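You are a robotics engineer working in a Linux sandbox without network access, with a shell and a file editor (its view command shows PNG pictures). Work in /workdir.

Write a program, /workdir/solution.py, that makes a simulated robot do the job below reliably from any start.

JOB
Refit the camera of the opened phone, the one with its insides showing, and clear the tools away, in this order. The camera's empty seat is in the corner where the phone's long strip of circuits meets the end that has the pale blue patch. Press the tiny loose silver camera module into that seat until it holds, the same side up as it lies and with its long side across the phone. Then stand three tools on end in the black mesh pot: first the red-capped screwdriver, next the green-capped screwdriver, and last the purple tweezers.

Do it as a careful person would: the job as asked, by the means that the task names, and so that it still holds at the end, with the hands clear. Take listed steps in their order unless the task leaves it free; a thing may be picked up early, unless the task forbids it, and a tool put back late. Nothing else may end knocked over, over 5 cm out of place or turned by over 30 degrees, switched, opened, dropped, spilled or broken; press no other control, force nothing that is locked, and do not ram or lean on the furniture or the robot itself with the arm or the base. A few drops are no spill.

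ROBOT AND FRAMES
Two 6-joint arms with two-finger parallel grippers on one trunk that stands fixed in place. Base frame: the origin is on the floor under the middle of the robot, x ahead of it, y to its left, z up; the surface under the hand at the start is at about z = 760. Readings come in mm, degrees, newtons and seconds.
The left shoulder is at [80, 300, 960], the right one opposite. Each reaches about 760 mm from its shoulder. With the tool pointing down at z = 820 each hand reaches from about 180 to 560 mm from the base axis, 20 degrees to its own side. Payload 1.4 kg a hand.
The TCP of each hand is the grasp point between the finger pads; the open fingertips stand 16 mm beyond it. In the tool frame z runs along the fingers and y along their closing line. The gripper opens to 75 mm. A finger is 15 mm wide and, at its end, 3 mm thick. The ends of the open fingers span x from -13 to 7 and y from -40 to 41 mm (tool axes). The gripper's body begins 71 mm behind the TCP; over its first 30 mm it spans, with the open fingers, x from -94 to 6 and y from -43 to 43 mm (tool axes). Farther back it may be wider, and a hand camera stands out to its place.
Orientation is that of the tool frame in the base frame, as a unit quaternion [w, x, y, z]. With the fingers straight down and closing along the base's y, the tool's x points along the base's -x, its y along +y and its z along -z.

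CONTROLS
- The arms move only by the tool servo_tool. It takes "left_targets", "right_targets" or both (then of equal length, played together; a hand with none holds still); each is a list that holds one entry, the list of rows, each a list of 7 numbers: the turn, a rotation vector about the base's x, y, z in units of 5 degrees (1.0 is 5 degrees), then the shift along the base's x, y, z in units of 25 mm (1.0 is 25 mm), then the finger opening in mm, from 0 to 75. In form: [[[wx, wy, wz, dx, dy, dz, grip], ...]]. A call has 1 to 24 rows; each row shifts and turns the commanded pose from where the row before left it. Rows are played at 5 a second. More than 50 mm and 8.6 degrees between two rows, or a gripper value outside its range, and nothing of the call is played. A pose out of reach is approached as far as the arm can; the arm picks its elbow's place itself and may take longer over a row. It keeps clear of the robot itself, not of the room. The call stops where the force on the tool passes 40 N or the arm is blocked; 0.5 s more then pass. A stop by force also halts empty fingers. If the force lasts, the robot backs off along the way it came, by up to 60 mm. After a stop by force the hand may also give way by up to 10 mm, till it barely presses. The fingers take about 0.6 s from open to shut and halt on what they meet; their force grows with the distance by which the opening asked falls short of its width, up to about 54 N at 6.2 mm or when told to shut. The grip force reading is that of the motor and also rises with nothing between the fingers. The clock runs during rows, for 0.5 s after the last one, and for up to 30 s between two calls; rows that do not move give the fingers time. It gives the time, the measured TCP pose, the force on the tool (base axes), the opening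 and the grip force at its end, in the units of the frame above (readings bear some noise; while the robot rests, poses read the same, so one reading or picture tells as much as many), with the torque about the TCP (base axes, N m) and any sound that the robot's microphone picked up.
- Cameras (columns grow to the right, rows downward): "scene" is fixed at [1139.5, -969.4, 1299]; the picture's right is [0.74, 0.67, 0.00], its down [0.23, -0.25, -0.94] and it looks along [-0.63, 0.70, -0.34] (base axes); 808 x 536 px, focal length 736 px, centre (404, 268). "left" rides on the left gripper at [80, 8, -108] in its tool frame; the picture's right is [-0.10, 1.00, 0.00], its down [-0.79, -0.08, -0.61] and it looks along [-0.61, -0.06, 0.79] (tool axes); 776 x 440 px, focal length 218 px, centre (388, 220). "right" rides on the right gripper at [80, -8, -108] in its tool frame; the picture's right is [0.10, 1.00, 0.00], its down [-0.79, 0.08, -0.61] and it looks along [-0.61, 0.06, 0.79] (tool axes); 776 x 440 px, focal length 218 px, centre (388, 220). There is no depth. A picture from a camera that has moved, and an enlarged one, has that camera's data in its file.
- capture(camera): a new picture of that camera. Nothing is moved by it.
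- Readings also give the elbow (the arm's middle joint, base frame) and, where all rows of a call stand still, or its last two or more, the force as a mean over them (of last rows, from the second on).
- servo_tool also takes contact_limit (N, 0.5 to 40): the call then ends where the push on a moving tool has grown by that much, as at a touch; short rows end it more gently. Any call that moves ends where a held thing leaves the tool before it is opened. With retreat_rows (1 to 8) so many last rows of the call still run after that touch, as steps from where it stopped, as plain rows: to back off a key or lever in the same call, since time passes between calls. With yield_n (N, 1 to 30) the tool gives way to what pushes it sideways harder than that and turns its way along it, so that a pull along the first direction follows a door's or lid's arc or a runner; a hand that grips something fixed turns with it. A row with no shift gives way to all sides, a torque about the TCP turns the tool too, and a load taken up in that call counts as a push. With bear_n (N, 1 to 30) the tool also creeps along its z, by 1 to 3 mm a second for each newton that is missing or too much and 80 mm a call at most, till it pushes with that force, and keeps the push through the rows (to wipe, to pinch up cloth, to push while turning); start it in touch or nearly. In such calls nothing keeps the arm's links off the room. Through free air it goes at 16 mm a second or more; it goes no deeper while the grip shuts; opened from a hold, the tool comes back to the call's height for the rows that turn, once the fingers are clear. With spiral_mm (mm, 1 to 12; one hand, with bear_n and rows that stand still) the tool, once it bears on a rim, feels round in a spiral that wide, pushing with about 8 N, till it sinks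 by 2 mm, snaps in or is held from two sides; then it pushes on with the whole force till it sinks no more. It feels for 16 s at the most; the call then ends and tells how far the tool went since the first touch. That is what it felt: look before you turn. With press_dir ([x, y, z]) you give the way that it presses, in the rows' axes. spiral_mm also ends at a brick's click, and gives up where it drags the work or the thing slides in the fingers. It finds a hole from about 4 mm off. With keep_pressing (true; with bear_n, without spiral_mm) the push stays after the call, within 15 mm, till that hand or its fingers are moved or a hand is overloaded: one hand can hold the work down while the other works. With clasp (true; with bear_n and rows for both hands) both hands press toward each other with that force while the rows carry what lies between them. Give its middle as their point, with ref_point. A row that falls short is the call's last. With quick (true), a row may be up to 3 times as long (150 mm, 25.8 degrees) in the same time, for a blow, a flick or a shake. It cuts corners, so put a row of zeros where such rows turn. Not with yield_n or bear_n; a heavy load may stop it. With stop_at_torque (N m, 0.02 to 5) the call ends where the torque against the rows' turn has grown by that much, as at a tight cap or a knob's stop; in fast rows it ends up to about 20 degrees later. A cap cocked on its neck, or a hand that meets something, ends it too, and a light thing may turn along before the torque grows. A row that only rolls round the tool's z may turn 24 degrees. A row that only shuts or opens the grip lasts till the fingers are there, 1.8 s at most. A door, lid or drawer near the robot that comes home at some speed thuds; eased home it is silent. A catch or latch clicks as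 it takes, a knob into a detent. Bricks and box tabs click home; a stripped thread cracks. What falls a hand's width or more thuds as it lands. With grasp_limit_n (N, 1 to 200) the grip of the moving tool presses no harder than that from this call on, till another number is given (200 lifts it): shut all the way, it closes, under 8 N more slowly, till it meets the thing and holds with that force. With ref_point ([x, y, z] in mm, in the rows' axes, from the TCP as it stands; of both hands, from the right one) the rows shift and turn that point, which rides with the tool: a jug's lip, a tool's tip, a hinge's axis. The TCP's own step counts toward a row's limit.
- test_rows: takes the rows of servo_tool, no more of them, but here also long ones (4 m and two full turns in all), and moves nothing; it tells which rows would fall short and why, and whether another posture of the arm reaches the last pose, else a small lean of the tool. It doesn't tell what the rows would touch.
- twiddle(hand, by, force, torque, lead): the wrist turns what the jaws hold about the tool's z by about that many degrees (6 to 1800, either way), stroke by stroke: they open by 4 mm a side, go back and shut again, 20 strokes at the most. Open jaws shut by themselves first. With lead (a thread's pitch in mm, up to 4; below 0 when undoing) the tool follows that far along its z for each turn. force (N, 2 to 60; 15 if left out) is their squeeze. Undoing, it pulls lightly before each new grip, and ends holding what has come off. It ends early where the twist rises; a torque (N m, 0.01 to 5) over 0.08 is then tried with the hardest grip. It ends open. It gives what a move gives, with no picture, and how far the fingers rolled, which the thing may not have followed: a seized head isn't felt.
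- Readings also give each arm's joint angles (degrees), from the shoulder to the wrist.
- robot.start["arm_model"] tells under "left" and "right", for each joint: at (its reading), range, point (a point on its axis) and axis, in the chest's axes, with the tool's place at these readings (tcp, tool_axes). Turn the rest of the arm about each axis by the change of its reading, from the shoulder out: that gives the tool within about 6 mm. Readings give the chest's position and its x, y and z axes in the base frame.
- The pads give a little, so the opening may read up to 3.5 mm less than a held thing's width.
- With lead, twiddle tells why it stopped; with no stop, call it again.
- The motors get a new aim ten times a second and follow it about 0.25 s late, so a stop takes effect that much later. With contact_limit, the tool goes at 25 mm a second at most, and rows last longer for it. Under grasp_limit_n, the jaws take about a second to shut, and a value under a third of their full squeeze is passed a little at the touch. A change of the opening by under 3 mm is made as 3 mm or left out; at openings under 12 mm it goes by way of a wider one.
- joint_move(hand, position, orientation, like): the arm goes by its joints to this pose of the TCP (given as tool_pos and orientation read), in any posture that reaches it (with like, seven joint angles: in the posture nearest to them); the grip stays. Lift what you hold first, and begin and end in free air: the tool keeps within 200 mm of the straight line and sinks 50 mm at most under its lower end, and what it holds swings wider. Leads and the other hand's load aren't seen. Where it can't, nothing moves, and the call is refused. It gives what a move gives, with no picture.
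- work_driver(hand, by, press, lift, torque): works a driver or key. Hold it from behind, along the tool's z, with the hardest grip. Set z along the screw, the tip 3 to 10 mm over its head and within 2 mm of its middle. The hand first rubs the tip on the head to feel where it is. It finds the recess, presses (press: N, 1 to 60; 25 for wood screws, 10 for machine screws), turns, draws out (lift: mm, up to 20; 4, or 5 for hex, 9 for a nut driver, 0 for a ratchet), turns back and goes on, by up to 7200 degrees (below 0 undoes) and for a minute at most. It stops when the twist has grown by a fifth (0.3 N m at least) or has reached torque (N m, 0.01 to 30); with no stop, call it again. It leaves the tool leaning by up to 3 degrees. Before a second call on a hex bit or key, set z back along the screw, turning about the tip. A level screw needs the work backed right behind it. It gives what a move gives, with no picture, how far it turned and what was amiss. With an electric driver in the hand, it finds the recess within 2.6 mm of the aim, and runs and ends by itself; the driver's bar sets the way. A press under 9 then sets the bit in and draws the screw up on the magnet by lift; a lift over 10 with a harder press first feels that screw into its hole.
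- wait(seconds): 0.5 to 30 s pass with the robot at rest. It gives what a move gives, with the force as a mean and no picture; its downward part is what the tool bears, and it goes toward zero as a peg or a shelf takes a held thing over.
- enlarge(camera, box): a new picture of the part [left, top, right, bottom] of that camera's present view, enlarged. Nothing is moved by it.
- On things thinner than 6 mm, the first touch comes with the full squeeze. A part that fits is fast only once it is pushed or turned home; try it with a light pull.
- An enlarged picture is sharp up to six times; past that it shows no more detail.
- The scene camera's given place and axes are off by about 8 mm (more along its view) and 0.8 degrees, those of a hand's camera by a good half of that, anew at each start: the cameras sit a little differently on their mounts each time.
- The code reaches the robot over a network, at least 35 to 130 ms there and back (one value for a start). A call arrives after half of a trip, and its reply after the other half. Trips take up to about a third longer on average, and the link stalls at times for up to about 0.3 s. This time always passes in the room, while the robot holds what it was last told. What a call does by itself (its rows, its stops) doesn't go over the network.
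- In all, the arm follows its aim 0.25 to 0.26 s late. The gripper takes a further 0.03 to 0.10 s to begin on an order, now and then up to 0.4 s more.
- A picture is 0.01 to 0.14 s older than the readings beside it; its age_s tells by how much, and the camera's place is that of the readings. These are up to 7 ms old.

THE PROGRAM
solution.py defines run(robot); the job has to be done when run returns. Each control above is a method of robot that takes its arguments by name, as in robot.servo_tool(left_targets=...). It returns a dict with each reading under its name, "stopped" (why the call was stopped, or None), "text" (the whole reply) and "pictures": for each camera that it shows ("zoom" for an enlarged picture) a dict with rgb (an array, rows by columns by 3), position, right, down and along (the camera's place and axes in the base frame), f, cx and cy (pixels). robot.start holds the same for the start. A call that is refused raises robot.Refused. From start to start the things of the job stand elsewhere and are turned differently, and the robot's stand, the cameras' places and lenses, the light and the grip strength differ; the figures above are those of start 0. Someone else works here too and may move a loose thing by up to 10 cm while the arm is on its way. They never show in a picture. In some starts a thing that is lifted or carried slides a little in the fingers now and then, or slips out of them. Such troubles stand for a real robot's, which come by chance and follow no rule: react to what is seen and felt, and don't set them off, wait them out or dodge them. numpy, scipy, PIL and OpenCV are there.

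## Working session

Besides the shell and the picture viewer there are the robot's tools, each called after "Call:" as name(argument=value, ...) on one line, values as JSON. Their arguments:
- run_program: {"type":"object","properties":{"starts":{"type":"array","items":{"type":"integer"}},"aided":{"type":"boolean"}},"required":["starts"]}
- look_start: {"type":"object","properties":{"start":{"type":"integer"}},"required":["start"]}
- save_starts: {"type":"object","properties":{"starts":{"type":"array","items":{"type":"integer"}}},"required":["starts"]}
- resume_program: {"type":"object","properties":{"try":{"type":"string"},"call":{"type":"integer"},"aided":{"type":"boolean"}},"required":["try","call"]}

Start 0 reads:
clock: 0.0
left_tool_pos: [398.3, 297.4, 885.4]
left_orientation: [0.004, 0.004, 1.0, -0.004]
left_wrist_force: [0.1, 0.1, 0.8]
left_torque: [-0.05, -0.01, -0.03]
left_gripper_width: 74.9
left_gripper_force: 0.1
left_joint angles: [0.3, 26.7, 0.0, 93.2, 59.8, 89.6, -0.2]
left_elbow: [198.0, 299.1, 1196.0]
right_tool_pos: [397.2, -300.0, 884.5]
right_orientation: [0.001, -0.004, 1.0, -0.003]
right_wrist_force: [-1.2, -0.1, 0.5]
right_torque: [-0.02, 0.01, 0.05]
right_gripper_width: 74.9
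right_gripper_force: 0.1
right_joint angles: [0.2, 26.7, 0.0, 93.4, 59.8, 90.3, -0.2]
right_elbow: [198.9, -299.0, 1196.1]
chest position: [0.0, -0.0, 959.9]
chest axes: [[1.0, 0.0, 0.0], [0.0, 1.0, 0.0], [0.0, 0.0, 1.0]]
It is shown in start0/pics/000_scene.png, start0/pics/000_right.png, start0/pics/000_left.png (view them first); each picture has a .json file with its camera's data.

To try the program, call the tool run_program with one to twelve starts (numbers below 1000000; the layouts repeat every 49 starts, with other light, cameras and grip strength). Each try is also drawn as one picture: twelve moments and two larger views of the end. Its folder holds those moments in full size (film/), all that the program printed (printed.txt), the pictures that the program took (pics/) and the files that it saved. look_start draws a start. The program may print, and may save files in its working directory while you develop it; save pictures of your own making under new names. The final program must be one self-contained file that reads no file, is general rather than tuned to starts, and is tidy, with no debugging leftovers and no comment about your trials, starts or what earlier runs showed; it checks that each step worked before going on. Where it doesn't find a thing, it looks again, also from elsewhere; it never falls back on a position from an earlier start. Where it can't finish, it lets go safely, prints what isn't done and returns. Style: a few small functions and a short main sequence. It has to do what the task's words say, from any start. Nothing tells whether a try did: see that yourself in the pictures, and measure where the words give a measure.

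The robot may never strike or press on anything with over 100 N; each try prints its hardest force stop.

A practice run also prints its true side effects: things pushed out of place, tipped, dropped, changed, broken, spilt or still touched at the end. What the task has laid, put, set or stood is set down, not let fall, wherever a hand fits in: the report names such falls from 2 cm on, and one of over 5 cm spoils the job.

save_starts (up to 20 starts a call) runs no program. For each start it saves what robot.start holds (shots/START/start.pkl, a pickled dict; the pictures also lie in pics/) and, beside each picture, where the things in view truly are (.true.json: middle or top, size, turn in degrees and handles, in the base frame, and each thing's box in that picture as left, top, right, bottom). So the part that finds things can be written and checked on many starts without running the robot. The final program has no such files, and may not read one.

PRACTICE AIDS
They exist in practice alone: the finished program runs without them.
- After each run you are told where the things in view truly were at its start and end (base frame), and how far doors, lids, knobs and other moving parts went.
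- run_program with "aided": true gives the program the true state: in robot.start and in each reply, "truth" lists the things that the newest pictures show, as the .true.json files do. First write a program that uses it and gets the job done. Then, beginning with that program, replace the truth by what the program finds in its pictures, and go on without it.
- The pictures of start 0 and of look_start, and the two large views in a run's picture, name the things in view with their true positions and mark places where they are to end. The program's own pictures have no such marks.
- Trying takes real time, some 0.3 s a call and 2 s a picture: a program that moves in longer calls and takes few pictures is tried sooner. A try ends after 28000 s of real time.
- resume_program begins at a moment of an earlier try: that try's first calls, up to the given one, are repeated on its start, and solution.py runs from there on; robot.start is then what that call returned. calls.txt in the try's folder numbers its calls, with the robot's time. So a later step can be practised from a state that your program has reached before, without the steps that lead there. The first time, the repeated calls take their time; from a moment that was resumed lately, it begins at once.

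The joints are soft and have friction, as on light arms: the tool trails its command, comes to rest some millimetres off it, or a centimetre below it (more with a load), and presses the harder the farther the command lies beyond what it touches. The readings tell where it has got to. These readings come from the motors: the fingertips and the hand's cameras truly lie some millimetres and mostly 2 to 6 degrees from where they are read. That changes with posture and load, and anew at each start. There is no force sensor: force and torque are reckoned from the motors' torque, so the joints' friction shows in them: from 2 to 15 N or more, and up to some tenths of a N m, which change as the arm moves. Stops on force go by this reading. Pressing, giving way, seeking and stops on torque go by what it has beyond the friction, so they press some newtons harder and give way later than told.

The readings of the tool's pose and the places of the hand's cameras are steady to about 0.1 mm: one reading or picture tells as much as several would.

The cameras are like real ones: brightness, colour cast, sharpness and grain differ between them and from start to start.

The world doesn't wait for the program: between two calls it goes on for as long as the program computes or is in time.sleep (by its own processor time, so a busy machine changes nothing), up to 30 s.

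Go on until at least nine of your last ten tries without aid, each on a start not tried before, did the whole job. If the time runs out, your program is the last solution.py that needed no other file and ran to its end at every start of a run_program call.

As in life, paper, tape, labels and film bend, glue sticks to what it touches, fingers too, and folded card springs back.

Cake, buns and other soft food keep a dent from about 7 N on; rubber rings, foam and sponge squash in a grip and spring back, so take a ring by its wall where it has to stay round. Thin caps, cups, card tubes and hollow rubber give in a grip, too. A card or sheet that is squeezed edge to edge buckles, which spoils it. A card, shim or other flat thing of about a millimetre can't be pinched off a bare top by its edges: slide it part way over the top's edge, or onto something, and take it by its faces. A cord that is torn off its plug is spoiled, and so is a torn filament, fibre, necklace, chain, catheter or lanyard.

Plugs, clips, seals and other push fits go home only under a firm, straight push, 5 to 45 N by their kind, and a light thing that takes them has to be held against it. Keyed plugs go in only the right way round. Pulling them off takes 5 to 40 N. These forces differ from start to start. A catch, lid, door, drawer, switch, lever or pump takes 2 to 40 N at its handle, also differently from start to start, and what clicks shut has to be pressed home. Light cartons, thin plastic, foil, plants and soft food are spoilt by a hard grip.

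```bash
cd /workdir; ls -laR . | head -50; cat start0/pics/*.json; nproc; free -g; python3 -c "import cv2, scipy, numpy; print(cv2.__version__, scipy.__version__, numpy.__version__)"
```

```text
.:
total 16
drwxr-xr-x  4 agent agent 4096 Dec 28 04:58 .
drwxr-xr-x 22 root  root  4096 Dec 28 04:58 ..
drwxr-xr-x  2 agent agent 4096 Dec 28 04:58 pics
drwxr-xr-x  3 agent agent 4096 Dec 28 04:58 start0

./pics:
total 8
drwxr-xr-x 2 agent agent 4096 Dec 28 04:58 .
drwxr-xr-x 4 agent agent 4096 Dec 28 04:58 ..

./start0:
total 12
drwxr-xr-x 3 agent agent 4096 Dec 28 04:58 .
drwxr-xr-x 4 agent agent 4096 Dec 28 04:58 ..
drwxr-xr-x 2 agent agent 4096 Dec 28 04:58 pics

./start0/pics:
total 1572
drwxr-xr-x 2 agent agent   4096 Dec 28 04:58 .
drwxr-xr-x 3 agent agent   4096 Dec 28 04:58 ..
-rw-r--r-- 1 agent agent    196 Jan  1  1970 000_left.json
-rw-r--r-- 1 agent agent 426389 Jan  1  1970 000_left.png
-rw-r--r-- 1 agent agent    195 Jan  1  1970 000_right.json
-rw-r--r-- 1 agent agent 519282 Jan  1  1970 000_right.png
-rw-r--r-- 1 agent agent    197 Jan  1  1970 000_scene.json
-rw-r--r-- 1 agent agent 638765 Jan  1  1970 000_scene.png
{"position": [317.4, 306.4, 993.3], "right": [0.106, 0.9943, -0.0073], "down": [0.7823, -0.0788, 0.6179], "along": [0.6139, -0.0712, -0.7862], "f": 218.2, "cx": 388.0, "cy": 220.0, "age_s": 0.111}{"position": [316.9, -308.7, 992.6], "right": [-0.1051, 0.9945, -0.0077], "down": [0.7851, 0.0877, 0.6131], "along": [0.6103, 0.0584, -0.79], "f": 218.2, "cx": 388.0, "cy": 220.0, "age_s": 0.098}{"position": [1139.5, -969.4, 1299.0], "right": [0.7445, 0.6677, 0.0], "down": [0.2254, -0.2513, -0.9413], "along": [-0.6285, 0.7008, -0.3376], "f": 736.3, "cx": 404.0, "cy": 268.0, "age_s": 0.097}2
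               total        used        free      shared  buff/cache   available
Mem:               3           0           3           0           0           3
Swap:              0           0           0
4.12.0 1.16.1 2.3.5
```

View /workdir/start0/pics/000_scene.png

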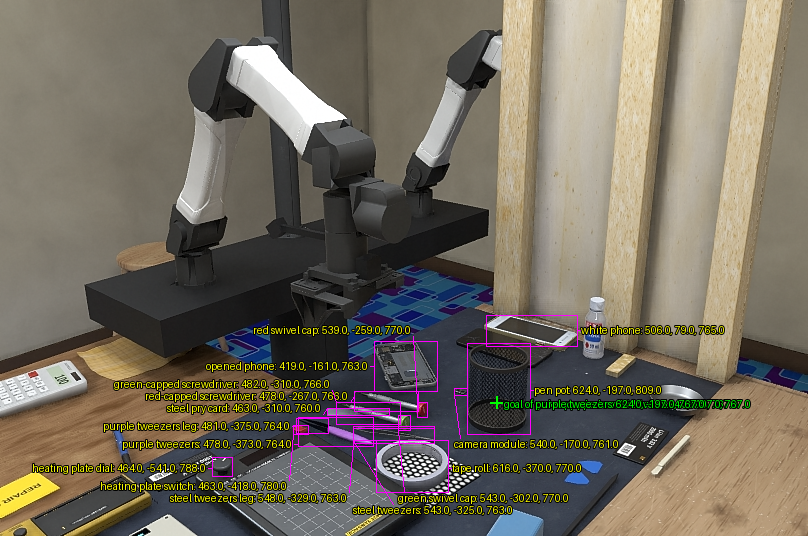

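View /workdir/start0/pics/000_right.png

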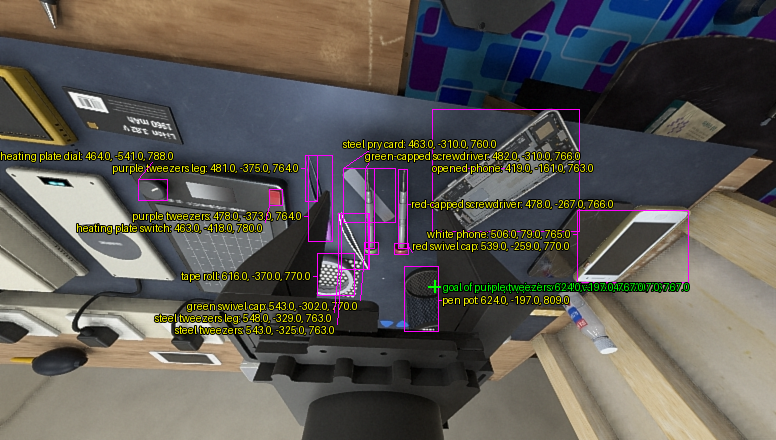

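View /workdir/start0/pics/000_left.png

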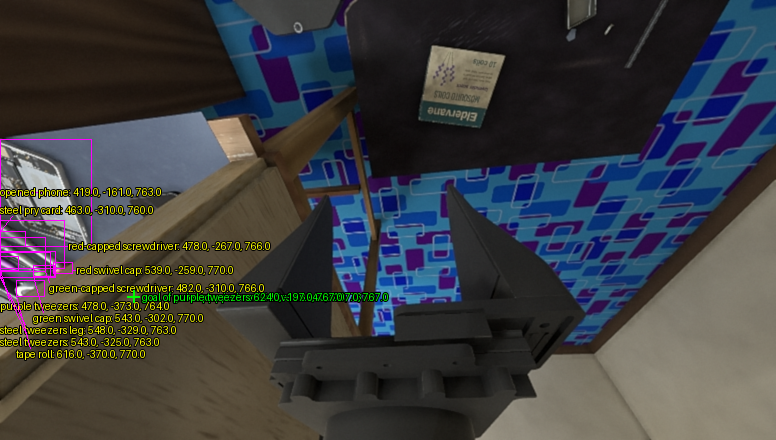

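Call:
save_starts(starts=[0,1,2,3,4,5,6,7,8,9,10,11,12,13,14,15,16,17,18,19])

```text
shots/0: start.pkl, pics/000_scene.true.json, pics/000_right.true.json, pics/000_left.true.json
shots/1: start.pkl, pics/000_scene.true.json, pics/000_right.true.json, pics/000_left.true.json
shots/2: start.pkl, pics/000_scene.true.json, pics/000_right.true.json, pics/000_left.true.json
shots/3: start.pkl, pics/000_scene.true.json, pics/000_right.true.json, pics/000_left.true.json
shots/4: start.pkl, pics/000_scene.true.json, pics/000_right.true.json, pics/000_left.true.json
shots/5: start.pkl, pics/000_scene.true.json, pics/000_right.true.json, pics/000_left.true.json
shots/6: start.pkl, pics/000_scene.true.json, pics/000_right.true.json, pics/000_left.true.json
shots/7: start.pkl, pics/000_scene.true.json, pics/000_right.true.json, pics/000_left.true.json
shots/8: start.pkl, pics/000_scene.true.json, pics/000_right.true.json, pics/000_left.true.json
shots/9: start.pkl, pics/000_scene.true.json, pics/000_right.true.json, pics/000_left.true.json
shots/10: start.pkl, pics/000_scene.true.json, pics/000_right.true.json, pics/000_left.true.json
shots/11: start.pkl, pics/000_scene.true.json, pics/000_right.true.json, pics/000_left.true.json
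shots/12: start.pkl, pics/000_scene.true.json, pics/000_right.true.json, pics/000_left.true.json
shots/13: start.pkl, pics/000_scene.true.json, pics/000_right.true.json, pics/000_left.true.json
shots/14: start.pkl, pics/000_scene.true.json, pics/000_right.true.json, pics/000_left.true.json
shots/15: start.pkl, pics/000_scene.true.json, pics/000_right.true.json, pics/000_left.true.json
shots/16: start.pkl, pics/000_scene.true.json, pics/000_right.true.json, pics/000_left.true.json
shots/17: start.pkl, pics/000_scene.true.json, pics/000_right.true.json, pics/000_left.true.json
shots/18: start.pkl, pics/000_scene.true.json, pics/000_right.true.json, pics/000_left.true.json
shots/19: start.pkl, pics/000_scene.true.json, pics/000_right.true.json, pics/000_left.true.json
```

```bash
cd /workdir; ls -R shots/0; python3 -c "
import json,pickle
d=json.load(open('shots/0/pics/000_scene.true.json'))
print(json.dumps(d)[:6000])
s=pickle.load(open('shots/0/start.pkl','rb'))
for k,v in s.items():
    if k!='pictures': print(k,':',v)
for k,v in s['pictures'].items(): print(k,{a:(b if a!='rgb' else b.shape) for a,b in v.items()})
"
```

```text
shots/0:
pics
start.pkl

shots/0/pics:
000_left.json
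000_left.png
000_left.true.json
000_right.json
000_right.png
000_right.true.json
000_scene.json
000_scene.png
000_scene.true.json
{"time_s": 0.0, "things": [{"name": "opened phone", "centre": [419.0, -161.0, 763.0], "size": [155.0, 74.0, 7.0], "yaw": 144.0, "tilt": 0, "foot_top_z": [760.0, 767.0], "box": [374, 341, 437, 391]}, {"name": "red-capped screwdriver", "centre": [478.0, -267.0, 766.0], "size": [10.0, 9.0, 118.0], "yaw": 87.0, "tilt": 86, "foot_top_z": [756.0, 775.0], "box": [354, 391, 418, 411]}, {"name": "pen pot", "centre": [624.0, -197.0, 809.0], "size": [80.0, 80.0, 98.0], "yaw": 109.0, "tilt": 0, "foot_top_z": [760.0, 858.0], "box": [467, 343, 530, 434]}, {"name": "green-capped screwdriver", "centre": [482.0, -310.0, 766.0], "size": [10.0, 9.0, 118.0], "yaw": 87.0, "tilt": 87, "foot_top_z": [757.0, 775.0], "box": [336, 402, 400, 424]}, {"name": "purple tweezers", "centre": [478.0, -373.0, 764.0], "size": [127.0, 15.0, 8.0], "yaw": -171.0, "tilt": 0, "foot_top_z": [760.0, 768.0], "box": [298, 417, 373, 446]}, {"name": "steel pry card", "centre": [463.0, -310.0, 760.0], "size": [88.0, 18.0, 0.0], "yaw": -138.0, "tilt": 0, "foot_top_z": [760.0, 760.0], "box": [327, 408, 389, 415]}, {"name": "purple tweezers leg", "centre": [481.0, -375.0, 764.0], "moves": "turns", "axis": [0.0, 0.0, -1.0], "pivot": [527.0, -365.0, 764.0], "now": -0.0, "shut_open": [0.0, 1.0], "box": [296, 418, 328, 433]}, {"name": "heating plate switch", "centre": [463.0, -418.0, 780.0], "handles": [[469.0, -419.0, 785.0]], "moves": "turns", "axis": [0.05, 1.0, 0.0], "pivot": [464.0, -418.0, 779.0], "now": -11.0, "shut_open": [-11.0, 11.0], "box": [293, 425, 308, 434]}, {"name": "green swivel cap", "centre": [543.0, -302.0, 770.0], "moves": "turns", "axis": [0.99, 0.12, 0.06], "pivot": [543.0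, -302.0, 770.0], "now": -2.9, "shut_open": [0.0, 360.0], "box": [398, 415, 410, 430]}, {"name": "red swivel cap", "centre": [539.0, -259.0, 770.0], "moves": "turns", "axis": [0.99, 0.13, 0.06], "pivot": [539.0, -259.0, 770.0], "now": -2.9, "shut_open": [0.0, 360.0], "box": [417, 402, 427, 417]}, {"name": "steel tweezers leg", "centre": [548.0, -329.0, 763.0], "moves": "turns", "axis": [0.0, 0.0, -1.0], "pivot": [586.0, -308.0, 763.0], "now": -0.0, "shut_open": [0.0, 1.0], "box": [353, 428, 434, 443]}, {"name": "steel tweezers", "centre": [543.0, -325.0, 763.0], "size": [115.0, 8.0, 6.0], "yaw": -154.0, "tilt": 0, "foot_top_z": [760.0, 766.0], "box": [353, 426, 434, 440]}, {"name": "camera module", "centre": [540.0, -170.0, 761.0], "size": [10.0, 16.0, 3.0], "yaw": -82.0, "tilt": 0, "foot_top_z": [760.0, 763.0], "box": [454, 388, 467, 395]}, {"name": "tape roll", "centre": [616.0, -370.0, 770.0], "size": [90.0, 88.0, 15.0], "yaw": -160.0, "tilt": 0, "foot_top_z": [762.0, 777.0], "box": [376, 440, 448, 492]}, {"name": "heating plate dial", "centre": [464.0, -541.0, 788.0], "handles": [[464.0, -541.0, 790.0]], "moves": "turns", "axis": [0.0, 0.0, -1.0], "pivot": [464.0, -541.0, 779.0], "now": 0.0, "shut_open": [0.0, 240.0], "box": [212, 457, 232, 476]}, {"name": "white phone", "centre": [506.0, 79.0, 765.0], "size": [70.0, 151.0, 7.0], "yaw": -85.0, "tilt": 0, "foot_top_z": [761.0, 769.0], "box": [486, 315, 577, 346]}]}
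stopped : None
text : clock: 0.0
left_tool_pos: [398.3, 297.4, 885.4]
left_orientation: [0.004, 0.004, 1.0, -0.004]
left_wrist_force: [0.1, 0.1, 0.8]
left_torque: [-0.05, -0.01, -0.03]
left_gripper_width: 74.9
left_gripper_force: 0.1
left_joint angles: [0.3, 26.7, 0.0, 93.2, 59.8, 89.6, -0.2]
left_elbow: [198.0, 299.1, 1196.0]
right_tool_pos: [397.2, -300.0, 884.5]
right_orientation: [0.001, -0.004, 1.0, -0.003]
right_wrist_force: [-1.2, -0.1, 0.5]
right_torque: [-0.02, 0.01, 0.05]
right_gripper_width: 74.9
right_gripper_force: 0.1
right_joint angles: [0.2, 26.7, 0.0, 93.4, 59.8, 90.3, -0.2]
right_elbow: [198.9, -299.0, 1196.1]
chest position: [0.0, -0.0, 959.9]
chest axes: [[1.0, 0.0, 0.0], [0.0, 1.0, 0.0], [0.0, 0.0, 1.0]]
clock : 0.0
left_tool_pos : [398.3, 297.4, 885.4]
left_orientation : [0.004, 0.004, 1.0, -0.004]
left_wrist_force : [0.1, 0.1, 0.8]
left_torque : [-0.05, -0.01, -0.03]
left_gripper_width : 74.9
left_gripper_force : 0.1
left_joint angles : [0.3, 26.7, 0.0, 93.2, 59.8, 89.6, -0.2]
left_elbow : [198.0, 299.1, 1196.0]
right_tool_pos : [397.2, -300.0, 884.5]
right_orientation : [0.001, -0.004, 1.0, -0.003]
right_wrist_force : [-1.2, -0.1, 0.5]
right_torque : [-0.02, 0.01, 0.05]
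right_gripper_width : 74.9
right_gripper_force : 0.1
right_joint angles : [0.2, 26.7, 0.0, 93.4, 59.8, 90.3, -0.2]
right_elbow : [198.9, -299.0, 1196.1]
chest position : [0.0, -0.0, 959.9]
chest axes : [[1.0, 0.0, 0.0], [0.0, 1.0, 0.0], [0.0, 0.0, 1.0]]
arm_model : {'left': {'at': [0.28, 26.65, 0.0, 93.16, 59.83, 89.62, -0.22], 'range': [[-148.0, 173.0], [-88.0, 118.0], [0.0, 0.0], [2.0, 175.0], [-88.0, 88.0], [2.0, 178.0], [-118.0, 118.0]], 'point': [[60.0, 300.0, -40.9], [80.0, 299.9, 0.0], [80.0, 299.9, 0.0], [198.4, 299.3, 236.0], [440.8, 298.1, 166.2], [480.8, 297.9, 92.5], [441.5, 297.9, 56.9]], 'axis': [[0.0, 0.0, -1.0], [0.005, 1.0, 0.0], [0.0, 0.0, 0.0], [0.005, 1.0, 0.0], [0.005, 1.0, 0.0], [1.0, -0.005, 0.0064], [-0.0064, 0.0066, 1.0]], 'slides': [False, False, False, False, False, False, False], 'tcp': [398.4, 297.4, -74.3], 'tool_axes': [[-0.9999, 0.0088, -0.0064], [0.0088, 0.9999, -0.0066], [0.0064, -0.0066, -1.0]]}, 'right': {'at': [0.22, 26.72, 0.0, 93.36, 59.83, 90.35, -0.2], 'range': [[-148.0, 173.0], [-88.0, 118.0], [0.0, 0.0], [2.0, 175.0], [-88.0, 88.0], [2.0, 178.0], [-118.0, 118.0]], 'point': [[60.0, -300.0, -40.9], [80.0, -299.9, 0.0], [80.0, -299.9, 0.0], [198.7, -299.4, 235.8], [440.8, -298.5, 164.9], [480.4, -298.4, 91.0], [441.0, -298.8, 55.6]], 'axis': [[0.0, 0.0, 1.0], [-0.0038, 1.0, 0.0], [0.0, 0.0, 0.0], [-0.0038, 1.0, 0.0], [-0.0038, 1.0, 0.0], [-1.0, -0.0038, -0.0016], [0.0016, -0.006, -1.0]], 'slides': [False, False, False, False, False, False, False], 'tcp': [397.2, -299.9, -75.4], 'tool_axes': [[-1.0, -0.0074, -0.0016], [-0.0074, 1.0, -0.0061], [0.0016, -0.006, -1.0]]}}
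scene {'position': array([1139.5, -969.4, 1299. ]), 'right': array([0.7445, 0.6677, 0.    ]), 'down': array([ 0.2254, -0.2513, -0.9413]), 'along': array([-0.6285,  0.7008, -0.3376]), 'f': 736.3, 'cx': 404.0, 'cy': 268.0, 'age_s': 0.097, 'rgb': (536, 808, 3)}
right {'position': array([ 316.9, -308.7,  992.6]), 'right': array([-0.1051,  0.9945, -0.0077]), 'down': array([0.7851, 0.0877, 0.6131]), 'along': array([ 0.6103,  0.0584, -0.79  ]), 'f': 218.2, 'cx': 388.0, 'cy': 220.0, 'age_s': 0.098, 'rgb': (440, 776, 3)}
left {'position': array([317.4, 306.4, 993.3]), 'right': array([ 0.106 ,  0.9943, -0.0073]), 'down': array([ 0.7823, -0.0788,  0.6179]), 'along': array([ 0.6139, -0.0712, -0.7862]), 'f': 218.2, 'cx': 388.0, 'cy': 220.0, 'age_s': 0.111, 'rgb': (440, 776, 3)}
```

Call:
save_starts(starts=[20,21,22,23,24,25,26,27,28,29,30,31,32,33,34,35,36,37,38,39])

```text
shots/20: start.pkl, pics/000_scene.true.json, pics/000_right.true.json, pics/000_left.true.json
shots/21: start.pkl, pics/000_scene.true.json, pics/000_right.true.json, pics/000_left.true.json
shots/22: start.pkl, pics/000_scene.true.json, pics/000_right.true.json, pics/000_left.true.json
shots/23: start.pkl, pics/000_scene.true.json, pics/000_right.true.json, pics/000_left.true.json
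shots/24: start.pkl, pics/000_scene.true.json, pics/000_right.true.json, pics/000_left.true.json
shots/25: start.pkl, pics/000_scene.true.json, pics/000_right.true.json, pics/000_left.true.json
shots/26: start.pkl, pics/000_scene.true.json, pics/000_right.true.json, pics/000_left.true.json
shots/27: start.pkl, pics/000_scene.true.json, pics/000_right.true.json, pics/000_left.true.json
shots/28: start.pkl, pics/000_scene.true.json, pics/000_right.true.json, pics/000_left.true.json
shots/29: start.pkl, pics/000_scene.true.json, pics/000_right.true.json, pics/000_left.true.json
shots/30: start.pkl, pics/000_scene.true.json, pics/000_right.true.json, pics/000_left.true.json
shots/31: start.pkl, pics/000_scene.true.json, pics/000_right.true.json, pics/000_left.true.json
shots/32: start.pkl, pics/000_scene.true.json, pics/000_right.true.json, pics/000_left.true.json
shots/33: start.pkl, pics/000_scene.true.json, pics/000_right.true.json, pics/000_left.true.json
shots/34: start.pkl, pics/000_scene.true.json, pics/000_right.true.json, pics/000_left.true.json
shots/35: start.pkl, pics/000_scene.true.json, pics/000_right.true.json, pics/000_left.true.json
shots/36: start.pkl, pics/000_scene.true.json, pics/000_right.true.json, pics/000_left.true.json
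shots/37: start.pkl, pics/000_scene.true.json, pics/000_right.true.json, pics/000_left.true.json
shots/38: start.pkl, pics/000_scene.true.json, pics/000_right.true.json, pics/000_left.true.json
shots/39: start.pkl, pics/000_scene.true.json, pics/000_right.true.json, pics/000_left.true.json
```

Call:
save_starts(starts=[40,41,42,43,44,45,46,47,48])

```text
shots/40: start.pkl, pics/000_scene.true.json, pics/000_right.true.json, pics/000_left.true.json
shots/41: start.pkl, pics/000_scene.true.json, pics/000_right.true.json, pics/000_left.true.json
shots/42: start.pkl, pics/000_scene.true.json, pics/000_right.true.json, pics/000_left.true.json
shots/43: start.pkl, pics/000_scene.true.json, pics/000_right.true.json, pics/000_left.true.json
shots/44: start.pkl, pics/000_scene.true.json, pics/000_right.true.json, pics/000_left.true.json
shots/45: start.pkl, pics/000_scene.true.json, pics/000_right.true.json, pics/000_left.true.json
shots/46: start.pkl, pics/000_scene.true.json, pics/000_right.true.json, pics/000_left.true.json
shots/47: start.pkl, pics/000_scene.true.json, pics/000_right.true.json, pics/000_left.true.json
shots/48: start.pkl, pics/000_scene.true.json, pics/000_right.true.json, pics/000_left.true.json
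```

```bash
cd /workdir; mkdir -p tmp; cat > tools_truth.py <<'E'
import json,pickle,glob
def truth(s):
    T={}
    for c in ['scene','right','left']:
        for t in json.load(open(f'shots/{s}/pics/000_{c}.true.json'))['things']:
            T.setdefault(t['name'],t)
    return T
if __name__=='__main__':
    names=set()
    for s in range(49):
        T=truth(s); names|=set(T)
        st=pickle.load(open(f'shots/{s}/start.pkl','rb'))
        o=[]
        for n in ['opened phone','camera module','pen pot','red-capped screwdriver','green-capped screwdriver','purple tweezers','white phone']:
            t=T.get(n)
            o.append('%4d %4d %3d %4d'%(*t['centre'],t['yaw']) if t else '-'*18)
        print('%2d'%s,' | '.join(o),st['right_tool_pos'])
    print(names)
E
python3 tools_truth.py
python3 - <<'E'
from PIL import Image
for k,rng in enumerate([range(0,12),range(12,24)]):
    W=Image.new('RGB',(808*3*2//3,536*4*2//3))
    for i,s in enumerate(rng):
        W.paste(Image.open(f'/workdir/shots/{s}/pics/000_scene.png').resize((538,357)),((i%3)*538,(i//3)*357))
    W.save(f'/workdir/tmp/scenes{k}.png')
    W=Image.new('RGB',(620*3,352*4))
    for i,s in enumerate(rng):
        W.paste(Image.open(f'/workdir/shots/{s}/pics/000_right.png').resize((620,352)),((i%3)*620,(i//3)*352))
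    W.save(f'/workdir/tmp/rights{k}.png')
E
```

```text
 0  419 -161 763  144 |  540 -170 761  -82 |  624 -197 809  109 |  478 -267 766   87 |  482 -310 766   87 |  478 -373 764 -171 |  506   79 765  -85 [397.2, -300.0, 884.5]
 1  437 -137 763   45 |  540 -170 761  -82 |  605 -201 809    5 |  478 -267 766   87 |  482 -310 766   87 |  603 -313 766   39 | ------------------ [397.7, -301.1, 884.4]
 2  333 -148 763 -142 |  440 -170 761  -82 |  518 -181 809  -61 |  378 -267 766   87 |  382 -310 766   87 |  503 -313 766   39 | ------------------ [397.5, -303.2, 884.9]
 3  477 -140 763   21 |  590 -170 761  -82 |  666 -122 809   70 |  528 -267 766   87 |  532 -310 766   87 |  653 -313 766   39 | ------------------ [399.1, -302.2, 884.7]
 4  360 -139 763   34 |  490 -170 761  -82 |  566 -195 809 -149 |  428 -267 766   87 |  432 -310 766   87 |  409 -369 764 -176 | ------------------ [397.8, -301.2, 884.7]
 5  328 -150 763   87 |  490 -170 761  -82 |  588 -185 809   89 |  428 -267 766   87 |  432 -310 766   87 |  553 -313 766   39 | ------------------ [397.6, -298.0, 884.6]
 6  464 -142 763  -83 |  540 -170 761  -82 |  649 -185 809  -96 |  478 -267 766   87 |  482 -310 766   87 |  650 -269 764   -3 |  506   79 765  -85 [394.0, -297.2, 884.5]
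 7  368 -156 763  -44 |  490 -170 761  -82 |  591 -202 809  -64 |  428 -267 766   87 |  432 -310 766   87 |  429 -377 764 -173 | ------------------ [398.2, -300.4, 884.7]
 8  440 -205 763  102 |  540 -220 761  -82 |  629 -153 809  -99 |  478 -317 766   87 |  482 -360 766   87 |  603 -363 766   39 | ------------------ [393.2, -297.7, 884.4]
 9  383 -153 763   54 |  490 -170 761  -82 |  584 -135 809  149 |  428 -267 766   87 |  432 -310 766   87 |  553 -313 766   39 | ------------------ [397.6, -301.5, 884.4]
10  402 -142 763  -85 |  490 -170 761  -82 |  568 -186 809  127 |  428 -267 766   87 |  432 -310 766   87 |  410 -370 764 -166 | ------------------ [397.5, -298.8, 884.5]
11  387 -155 763    0 |  440 -220 761  -82 |  542 -241 809  -39 |  378 -317 766   87 |  382 -360 766   87 |  373 -416 764  180 | ------------------ [396.5, -301.2, 884.5]
12  326 -203 763  110 |  440 -220 761  -82 |  519 -222 809   29 |  378 -317 766   87 |  382 -360 766   87 |  503 -363 766   39 | ------------------ [397.9, -301.8, 884.2]
13  309 -148 763  179 |  440 -170 761  -82 |  545 -193 809    8 |  378 -267 766   87 |  382 -310 766   87 |  331 -376 764  172 | ------------------ [393.1, -301.4, 884.4]
14  379 -145 763   84 |  540 -170 761  -82 |  627 -181 809   10 |  478 -267 766   87 |  482 -310 766   87 |  603 -313 766   39 | ------------------ [397.2, -299.8, 884.7]
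15  373 -187 763 -179 |  490 -170 761  -82 |  598 -196 809 -165 |  428 -267 766   87 |  432 -310 766   87 |  553 -313 766   39 | ------------------ [397.3, -301.9, 884.6]
16  338 -156 763  -80 |  440 -170 761  -82 |  522 -117 809  -71 |  378 -267 766   87 |  382 -310 766   87 |  503 -313 766   39 | ------------------ [397.5, -299.4, 884.6]
17  414 -192 763  -83 |  490 -220 761  -82 |  579 -197 809   47 |  428 -317 766   87 |  432 -360 766   87 |  553 -363 766   39 | ------------------ [395.9, -301.8, 884.6]
18  375 -170 763   14 |  490 -170 761  -82 |  581 -160 809 -111 |  428 -267 766   87 |  432 -310 766   87 |  553 -313 766   39 | ------------------ [395.6, -300.0, 884.5]
19  379 -128 763  171 |  490 -170 761  -82 |  580 -165 809   95 |  428 -267 766   87 |  432 -310 766   87 |  553 -313 766   39 | ------------------ [394.2, -299.6, 885.0]
20  362 -238 763   -1 |  490 -220 761  -82 |  589 -294 809   23 |  428 -317 766   87 |  432 -360 766   87 |  403 -412 764  176 | ------------------ [397.5, -300.2, 884.7]
21  352 -146 763  -93 |  490 -170 761  -82 |  566 -127 809  -63 |  428 -267 766   87 |  432 -310 766   87 |  621 -237 764   18 |  456   79 765  -85 [396.6, -301.5, 884.6]
22  356 -114 763 -176 |  490 -170 761  -82 |  567 -146 809 -166 |  428 -267 766   87 |  432 -310 766   87 |  553 -313 766   39 | ------------------ [393.8, -301.0, 884.4]
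23  414 -142 763  -83 |  490 -170 761  -82 |  578 -200 809   71 |  428 -267 766   87 |  432 -310 766   87 |  553 -313 766   39 | ------------------ [397.1, -302.6, 884.4]
24  308 -159 763   81 |  440 -170 761  -82 |  549 -168 809 -143 |  378 -267 766   87 |  382 -310 766   87 |  503 -313 766   39 | ------------------ [397.6, -301.5, 884.7]
25  403 -159 763   94 |  490 -170 761  -82 |  579 -113 809   53 |  428 -267 766   87 |  432 -310 766   87 |  553 -313 766   39 | ------------------ [397.8, -300.3, 884.7]
26  340 -200 763 -106 |  490 -220 761  -82 |  591 -166 809   36 |  428 -317 766   87 |  432 -360 766   87 |  553 -363 766   39 | ------------------ [396.5, -300.3, 884.2]
27  330 -158 763  161 |  440 -170 761  -82 |  528 -129 809 -173 |  378 -267 766   87 |  382 -310 766   87 |  503 -313 766   39 | ------------------ [397.9, -299.5, 884.8]
28  388 -145 763 -178 |  490 -170 761  -82 |  580 -191 809  -88 |  428 -267 766   87 |  432 -310 766   87 |  411 -377 764  180 | ------------------ [397.4, -300.8, 884.8]
29  367 -161 763  150 |  490 -170 761  -82 |  576 -133 809   76 |  428 -267 766   87 |  432 -310 766   87 |  553 -313 766   39 | ------------------ [396.5, -301.1, 884.5]
30  333 -138 763 -150 |  440 -170 761  -82 |  528 -184 809  143 |  378 -267 766   87 |  382 -310 766   87 |  503 -313 766   39 | ------------------ [396.7, -302.5, 884.3]
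31  330 -177 763  -17 |  440 -170 761  -82 |  511 -188 809  -98 |  378 -267 766   87 |  382 -310 766   87 |  503 -313 766   39 | ------------------ [396.8, -299.4, 884.5]
32  406 -166 763 -174 |  540 -170 761  -82 |  617 -167 809  114 |  478 -267 766   87 |  482 -310 766   87 |  603 -313 766   39 | ------------------ [396.8, -300.0, 884.6]
33  414 -223 763   -4 |  540 -220 761  -82 |  614 -239 809 -110 |  478 -317 766   87 |  482 -360 766   87 |  603 -363 766   39 | ------------------ [396.6, -301.9, 884.4]
34  377 -207 763    8 |  490 -220 761  -82 |  586 -261 809   84 |  428 -317 766   87 |  432 -360 766   87 |  553 -363 766   39 | ------------------ [397.9, -302.1, 884.2]
35  426 -120 763 -160 |  540 -170 761  -82 |  632 -161 809  -53 |  478 -267 766   87 |  482 -310 766   87 |  603 -313 766   39 | ------------------ [397.8, -300.3, 884.7]
36  422 -144 763  157 |  540 -170 761  -82 |  611 -125 809  -91 |  478 -267 766   87 |  482 -310 766   87 |  634 -241 764   49 |  506   79 765  -85 [396.0, -302.4, 884.5]
37  405 -156 763 -100 |  490 -170 761  -82 |  569 -185 809 -132 |  428 -267 766   87 |  432 -310 766   87 |  553 -313 766   39 | ------------------ [398.5, -299.8, 884.8]
38  374 -182 763   -9 |  490 -170 761  -82 |  597 -131 809   14 |  428 -267 766   87 |  432 -310 766   87 |  553 -313 766   39 | ------------------ [397.6, -299.0, 884.9]
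39  372 -134 763 -179 |  490 -170 761  -82 |  561 -194 809   91 |  428 -267 766   87 |  432 -310 766   87 |  553 -313 766   39 | ------------------ [398.9, -299.0, 884.7]
40  374 -168 763   29 |  490 -170 761  -82 |  594 -199 809  -22 |  428 -267 766   87 |  432 -310 766   87 |  401 -369 764 -173 | ------------------ [397.7, -300.8, 884.5]
41  411 -142 763  -74 |  540 -170 761  -82 |  636 -204 809  107 |  478 -267 766   87 |  482 -310 766   87 |  603 -313 766   39 | ------------------ [397.8, -300.8, 884.5]
42  399 -140 763  -92 |  490 -170 761  -82 |  599 -186 809   32 |  428 -267 766   87 |  432 -310 766   87 |  553 -313 766   39 | ------------------ [396.9, -300.8, 884.5]
43  351 -146 763   81 |  490 -170 761  -82 |  592 -186 809 -179 |  428 -267 766   87 |  432 -310 766   87 |  553 -313 766   39 | ------------------ [397.2, -301.0, 884.7]
44  357 -100 763  179 |  440 -170 761  -82 |  516 -180 809  -86 |  378 -267 766   87 |  382 -310 766   87 |  503 -313 766   39 | ------------------ [397.3, -298.1, 884.5]
45  431 -103 763   -7 |  490 -170 761  -82 |  585 -161 809  127 |  428 -267 766   87 |  432 -310 766   87 |  553 -313 766   39 | ------------------ [398.4, -300.7, 884.3]
46  283 -155 763   97 |  440 -170 761  -82 |  527 -158 809 -126 |  378 -267 766   87 |  382 -310 766   87 |  503 -313 766   39 | ------------------ [396.7, -300.4, 884.8]
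47  381 -189 763  177 |  490 -170 761  -82 |  586 -152 809 -174 |  428 -267 766   87 |  432 -310 766   87 |  376 -376 764  173 | ------------------ [395.5, -302.0, 884.1]
48  360 -143 763  155 |  490 -170 761  -82 |  593 -164 809   38 |  428 -267 766   87 |  432 -310 766   87 |  432 -372 764  173 | ------------------ [397.2, -298.8, 884.6]
{'red-capped screwdriver', 'steel tweezers leg', 'steel pry card', 'cracked black phone', 'camera module', 'green swivel cap', 'purple tweezers', 'pen pot', 'used phone battery', 'screen heating plate', 'tape roll', 'purple tweezers leg', 'green-capped screwdriver', 'heating plate dial', 'opened phone', 'bubble wrap', 'steel tweezers', 'white phone', 'opened phone side key', 'heating plate switch', 'red swivel cap'}
```

View /workdir/tmp/scenes0.png

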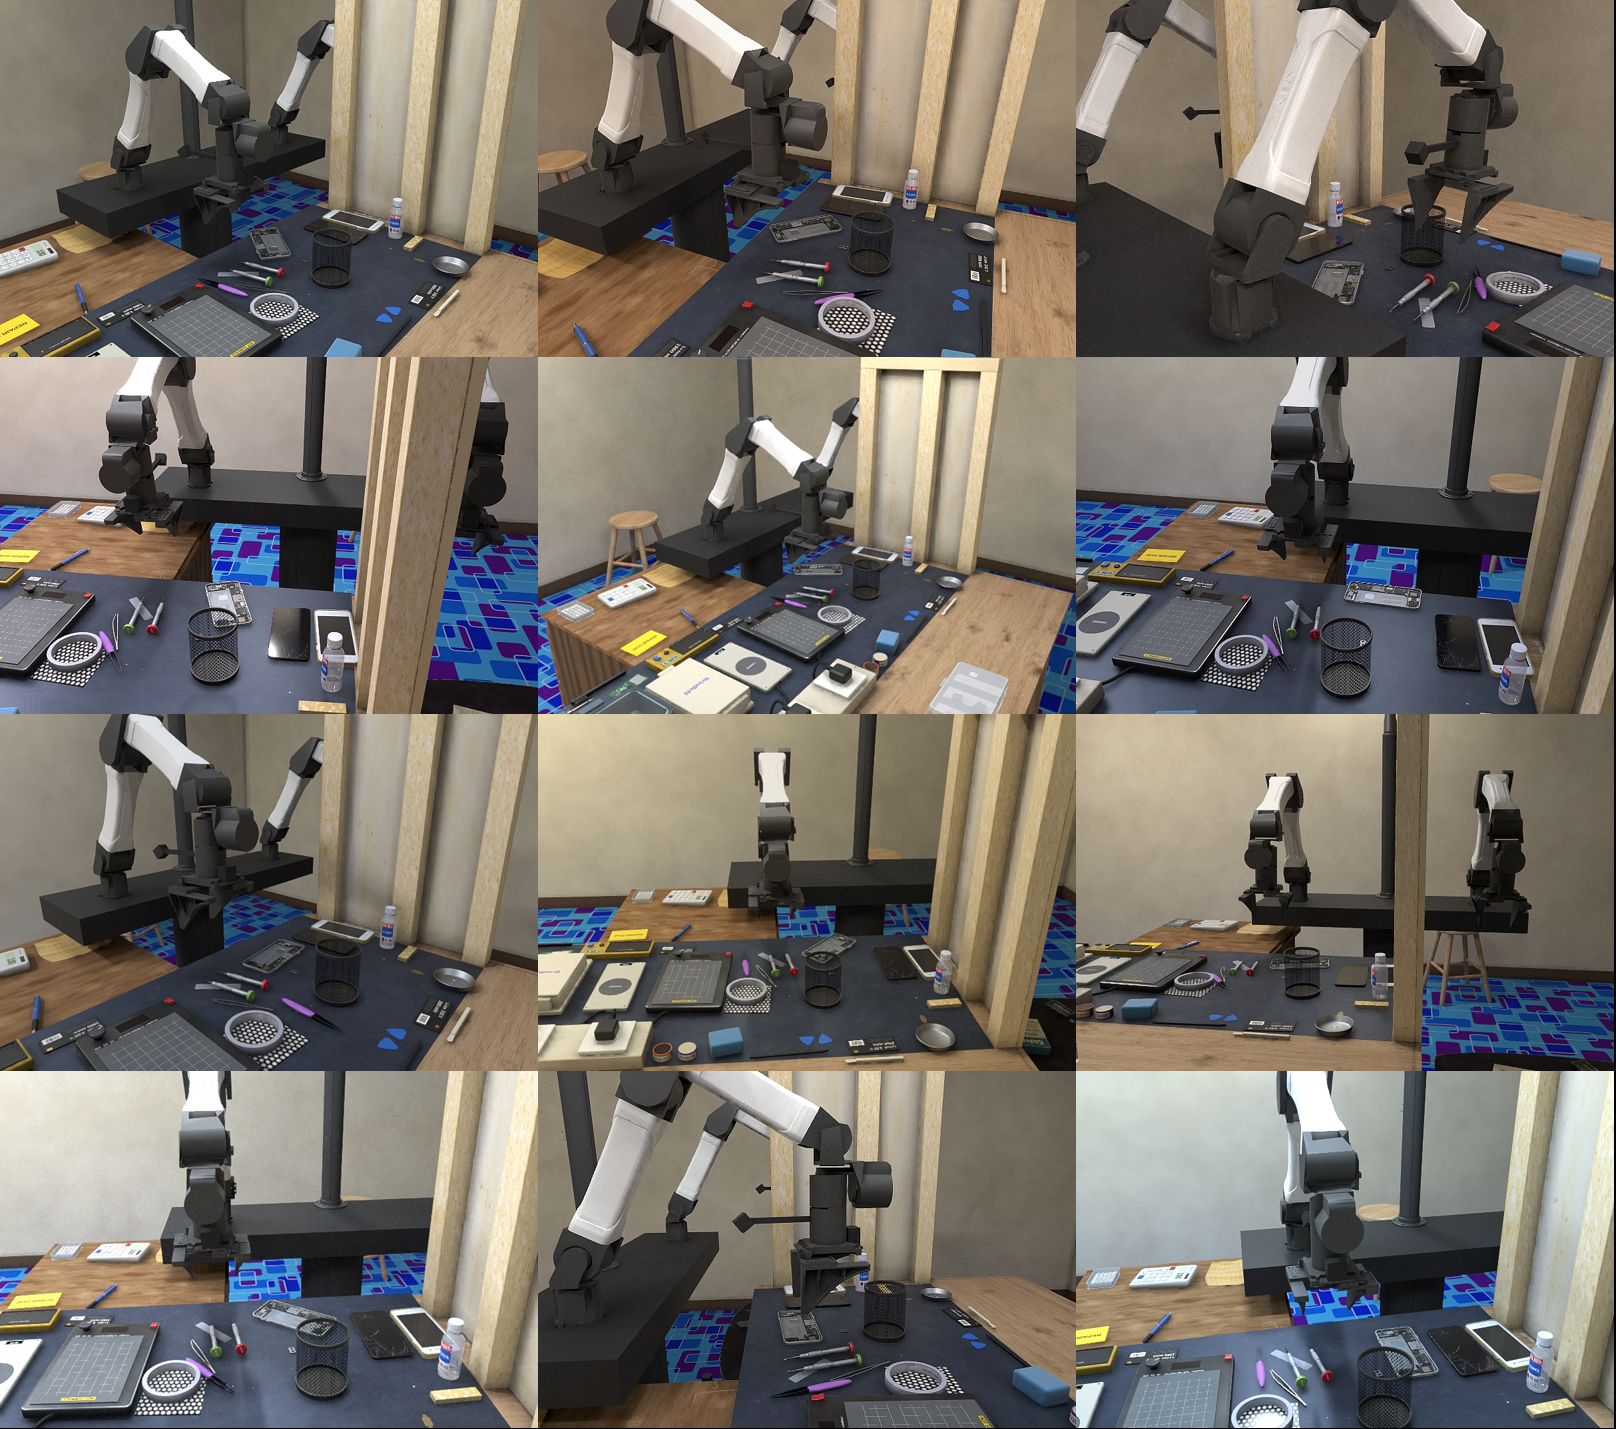

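View /workdir/tmp/rights0.png

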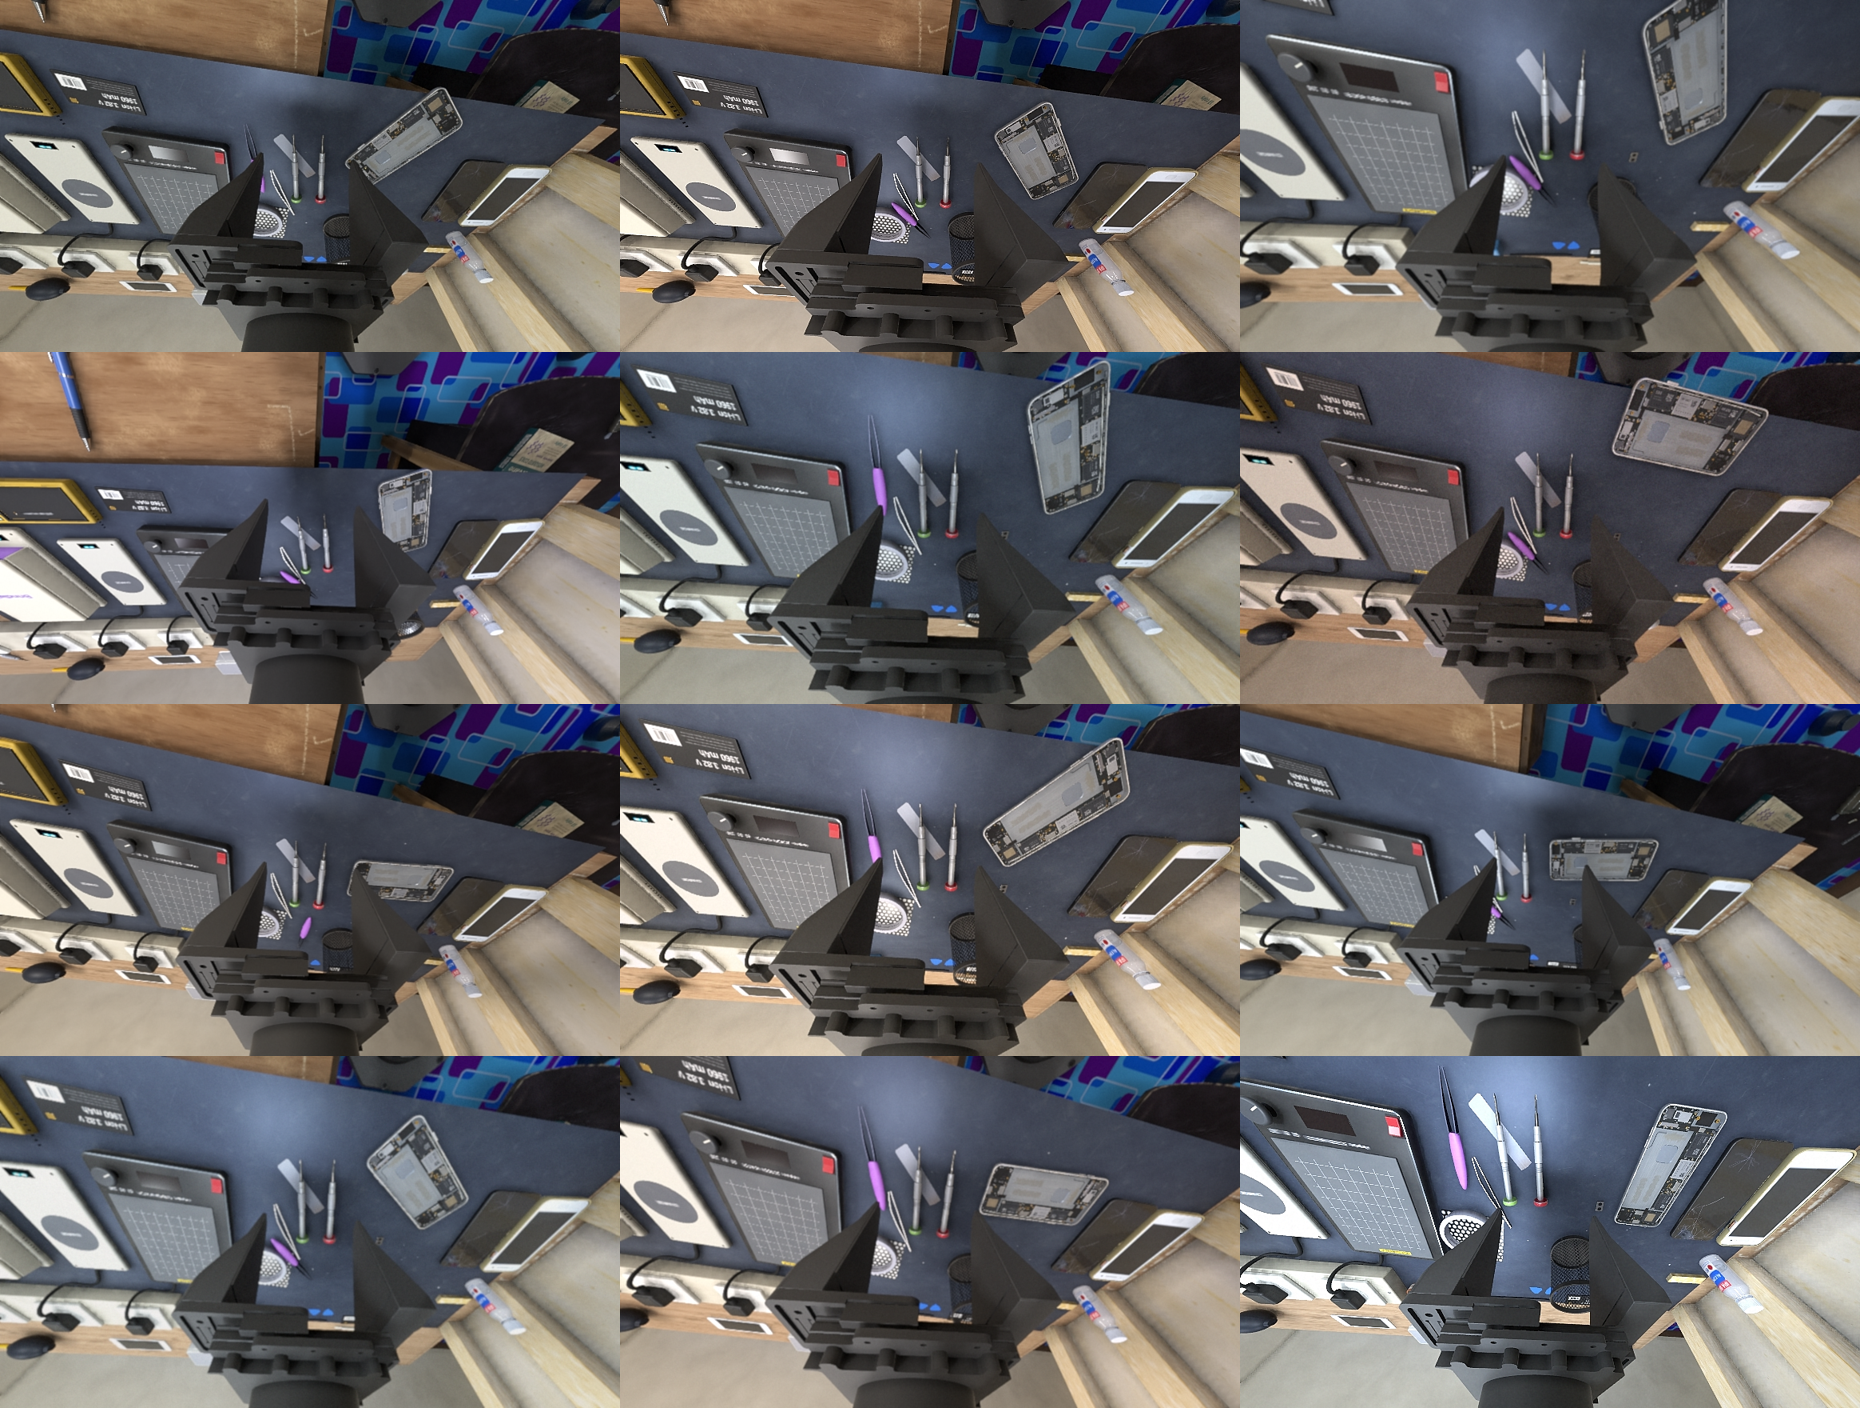

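```bash
cd /workdir; cat > solution.py <<'E'
import numpy as np, pickle
from scipy.spatial.transform import Rotation as Rot
def quat2R(q): return Rot.from_quat([q[1],q[2],q[3],q[0]])
DOWN=Rot.from_matrix(np.diag([-1.,1,-1]))
def run(robot):
    st=robot.start
    T={t['name']:t for t in st['truth']} if isinstance(st['truth'],list) else st['truth']
    print(type(st['truth']), list(T))
    S={'p':np.array(st['right_tool_pos']),'R':quat2R(st['right_orientation'])}
    def go(p,R,g,**k):
        d=np.array(p)-S['p']; w=(R*S['R'].inv()).as_rotvec(degrees=True)
        n=int(max(1,np.ceil(np.linalg.norm(d)/25),np.ceil(np.linalg.norm(w)/6)))
        rows=[[*(w/n/5),*(d/n/25),g]]*n+[[0]*6+[g]]*2
        r=robot.servo_tool(right_targets=[[list(map(float,x)) for x in rows]],**k)
        S['p']=np.array(p,float);S['R']=R
        print('cmd',p,'got',r['right_tool_pos'],'rot err',(quat2R(r['right_orientation'])*R.inv()).as_rotvec(degrees=True).round(2),r['right_wrist_force'],r['stopped'],list(r.get('pictures',{})),r['clock'])
        return r
    r=go([420,-160,840],DOWN,75)
    print(r['text'])
    r=robot.capture(camera='right'); print(r['text'])
    r=robot.enlarge(camera='right',box=[258,60,518,260]); print(r['text'],{k:(v if k!='rgb' else v.shape) for k,v in r['pictures']['zoom'].items()})
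    r=go([420,-160,800],DOWN,75)
    r=robot.capture(camera='right')
    r=robot.enlarge(camera='right',box=[258,60,518,260])
    r=go([470,-200,800],DOWN,20)
    r=robot.capture(camera='right')
    r=robot.enlarge(camera='right',box=[258,60,518,260])
    r=go([520,-170,790],DOWN,20)
    r=robot.capture(camera='right')
    r=robot.enlarge(camera='right',box=[323,150,453,250]); print({k:(v if k!='rgb' else v.shape) for k,v in r['pictures']['zoom'].items()})
    r=go([520,-170,790],DOWN,0)
    r=robot.enlarge(camera='right',box=[323,150,453,250])
    print(r['truth'])
    r=robot.capture(camera='scene')
    r=robot.enlarge(camera='scene',box=[370,280,540,440])
E
```

```text
(no output)
```

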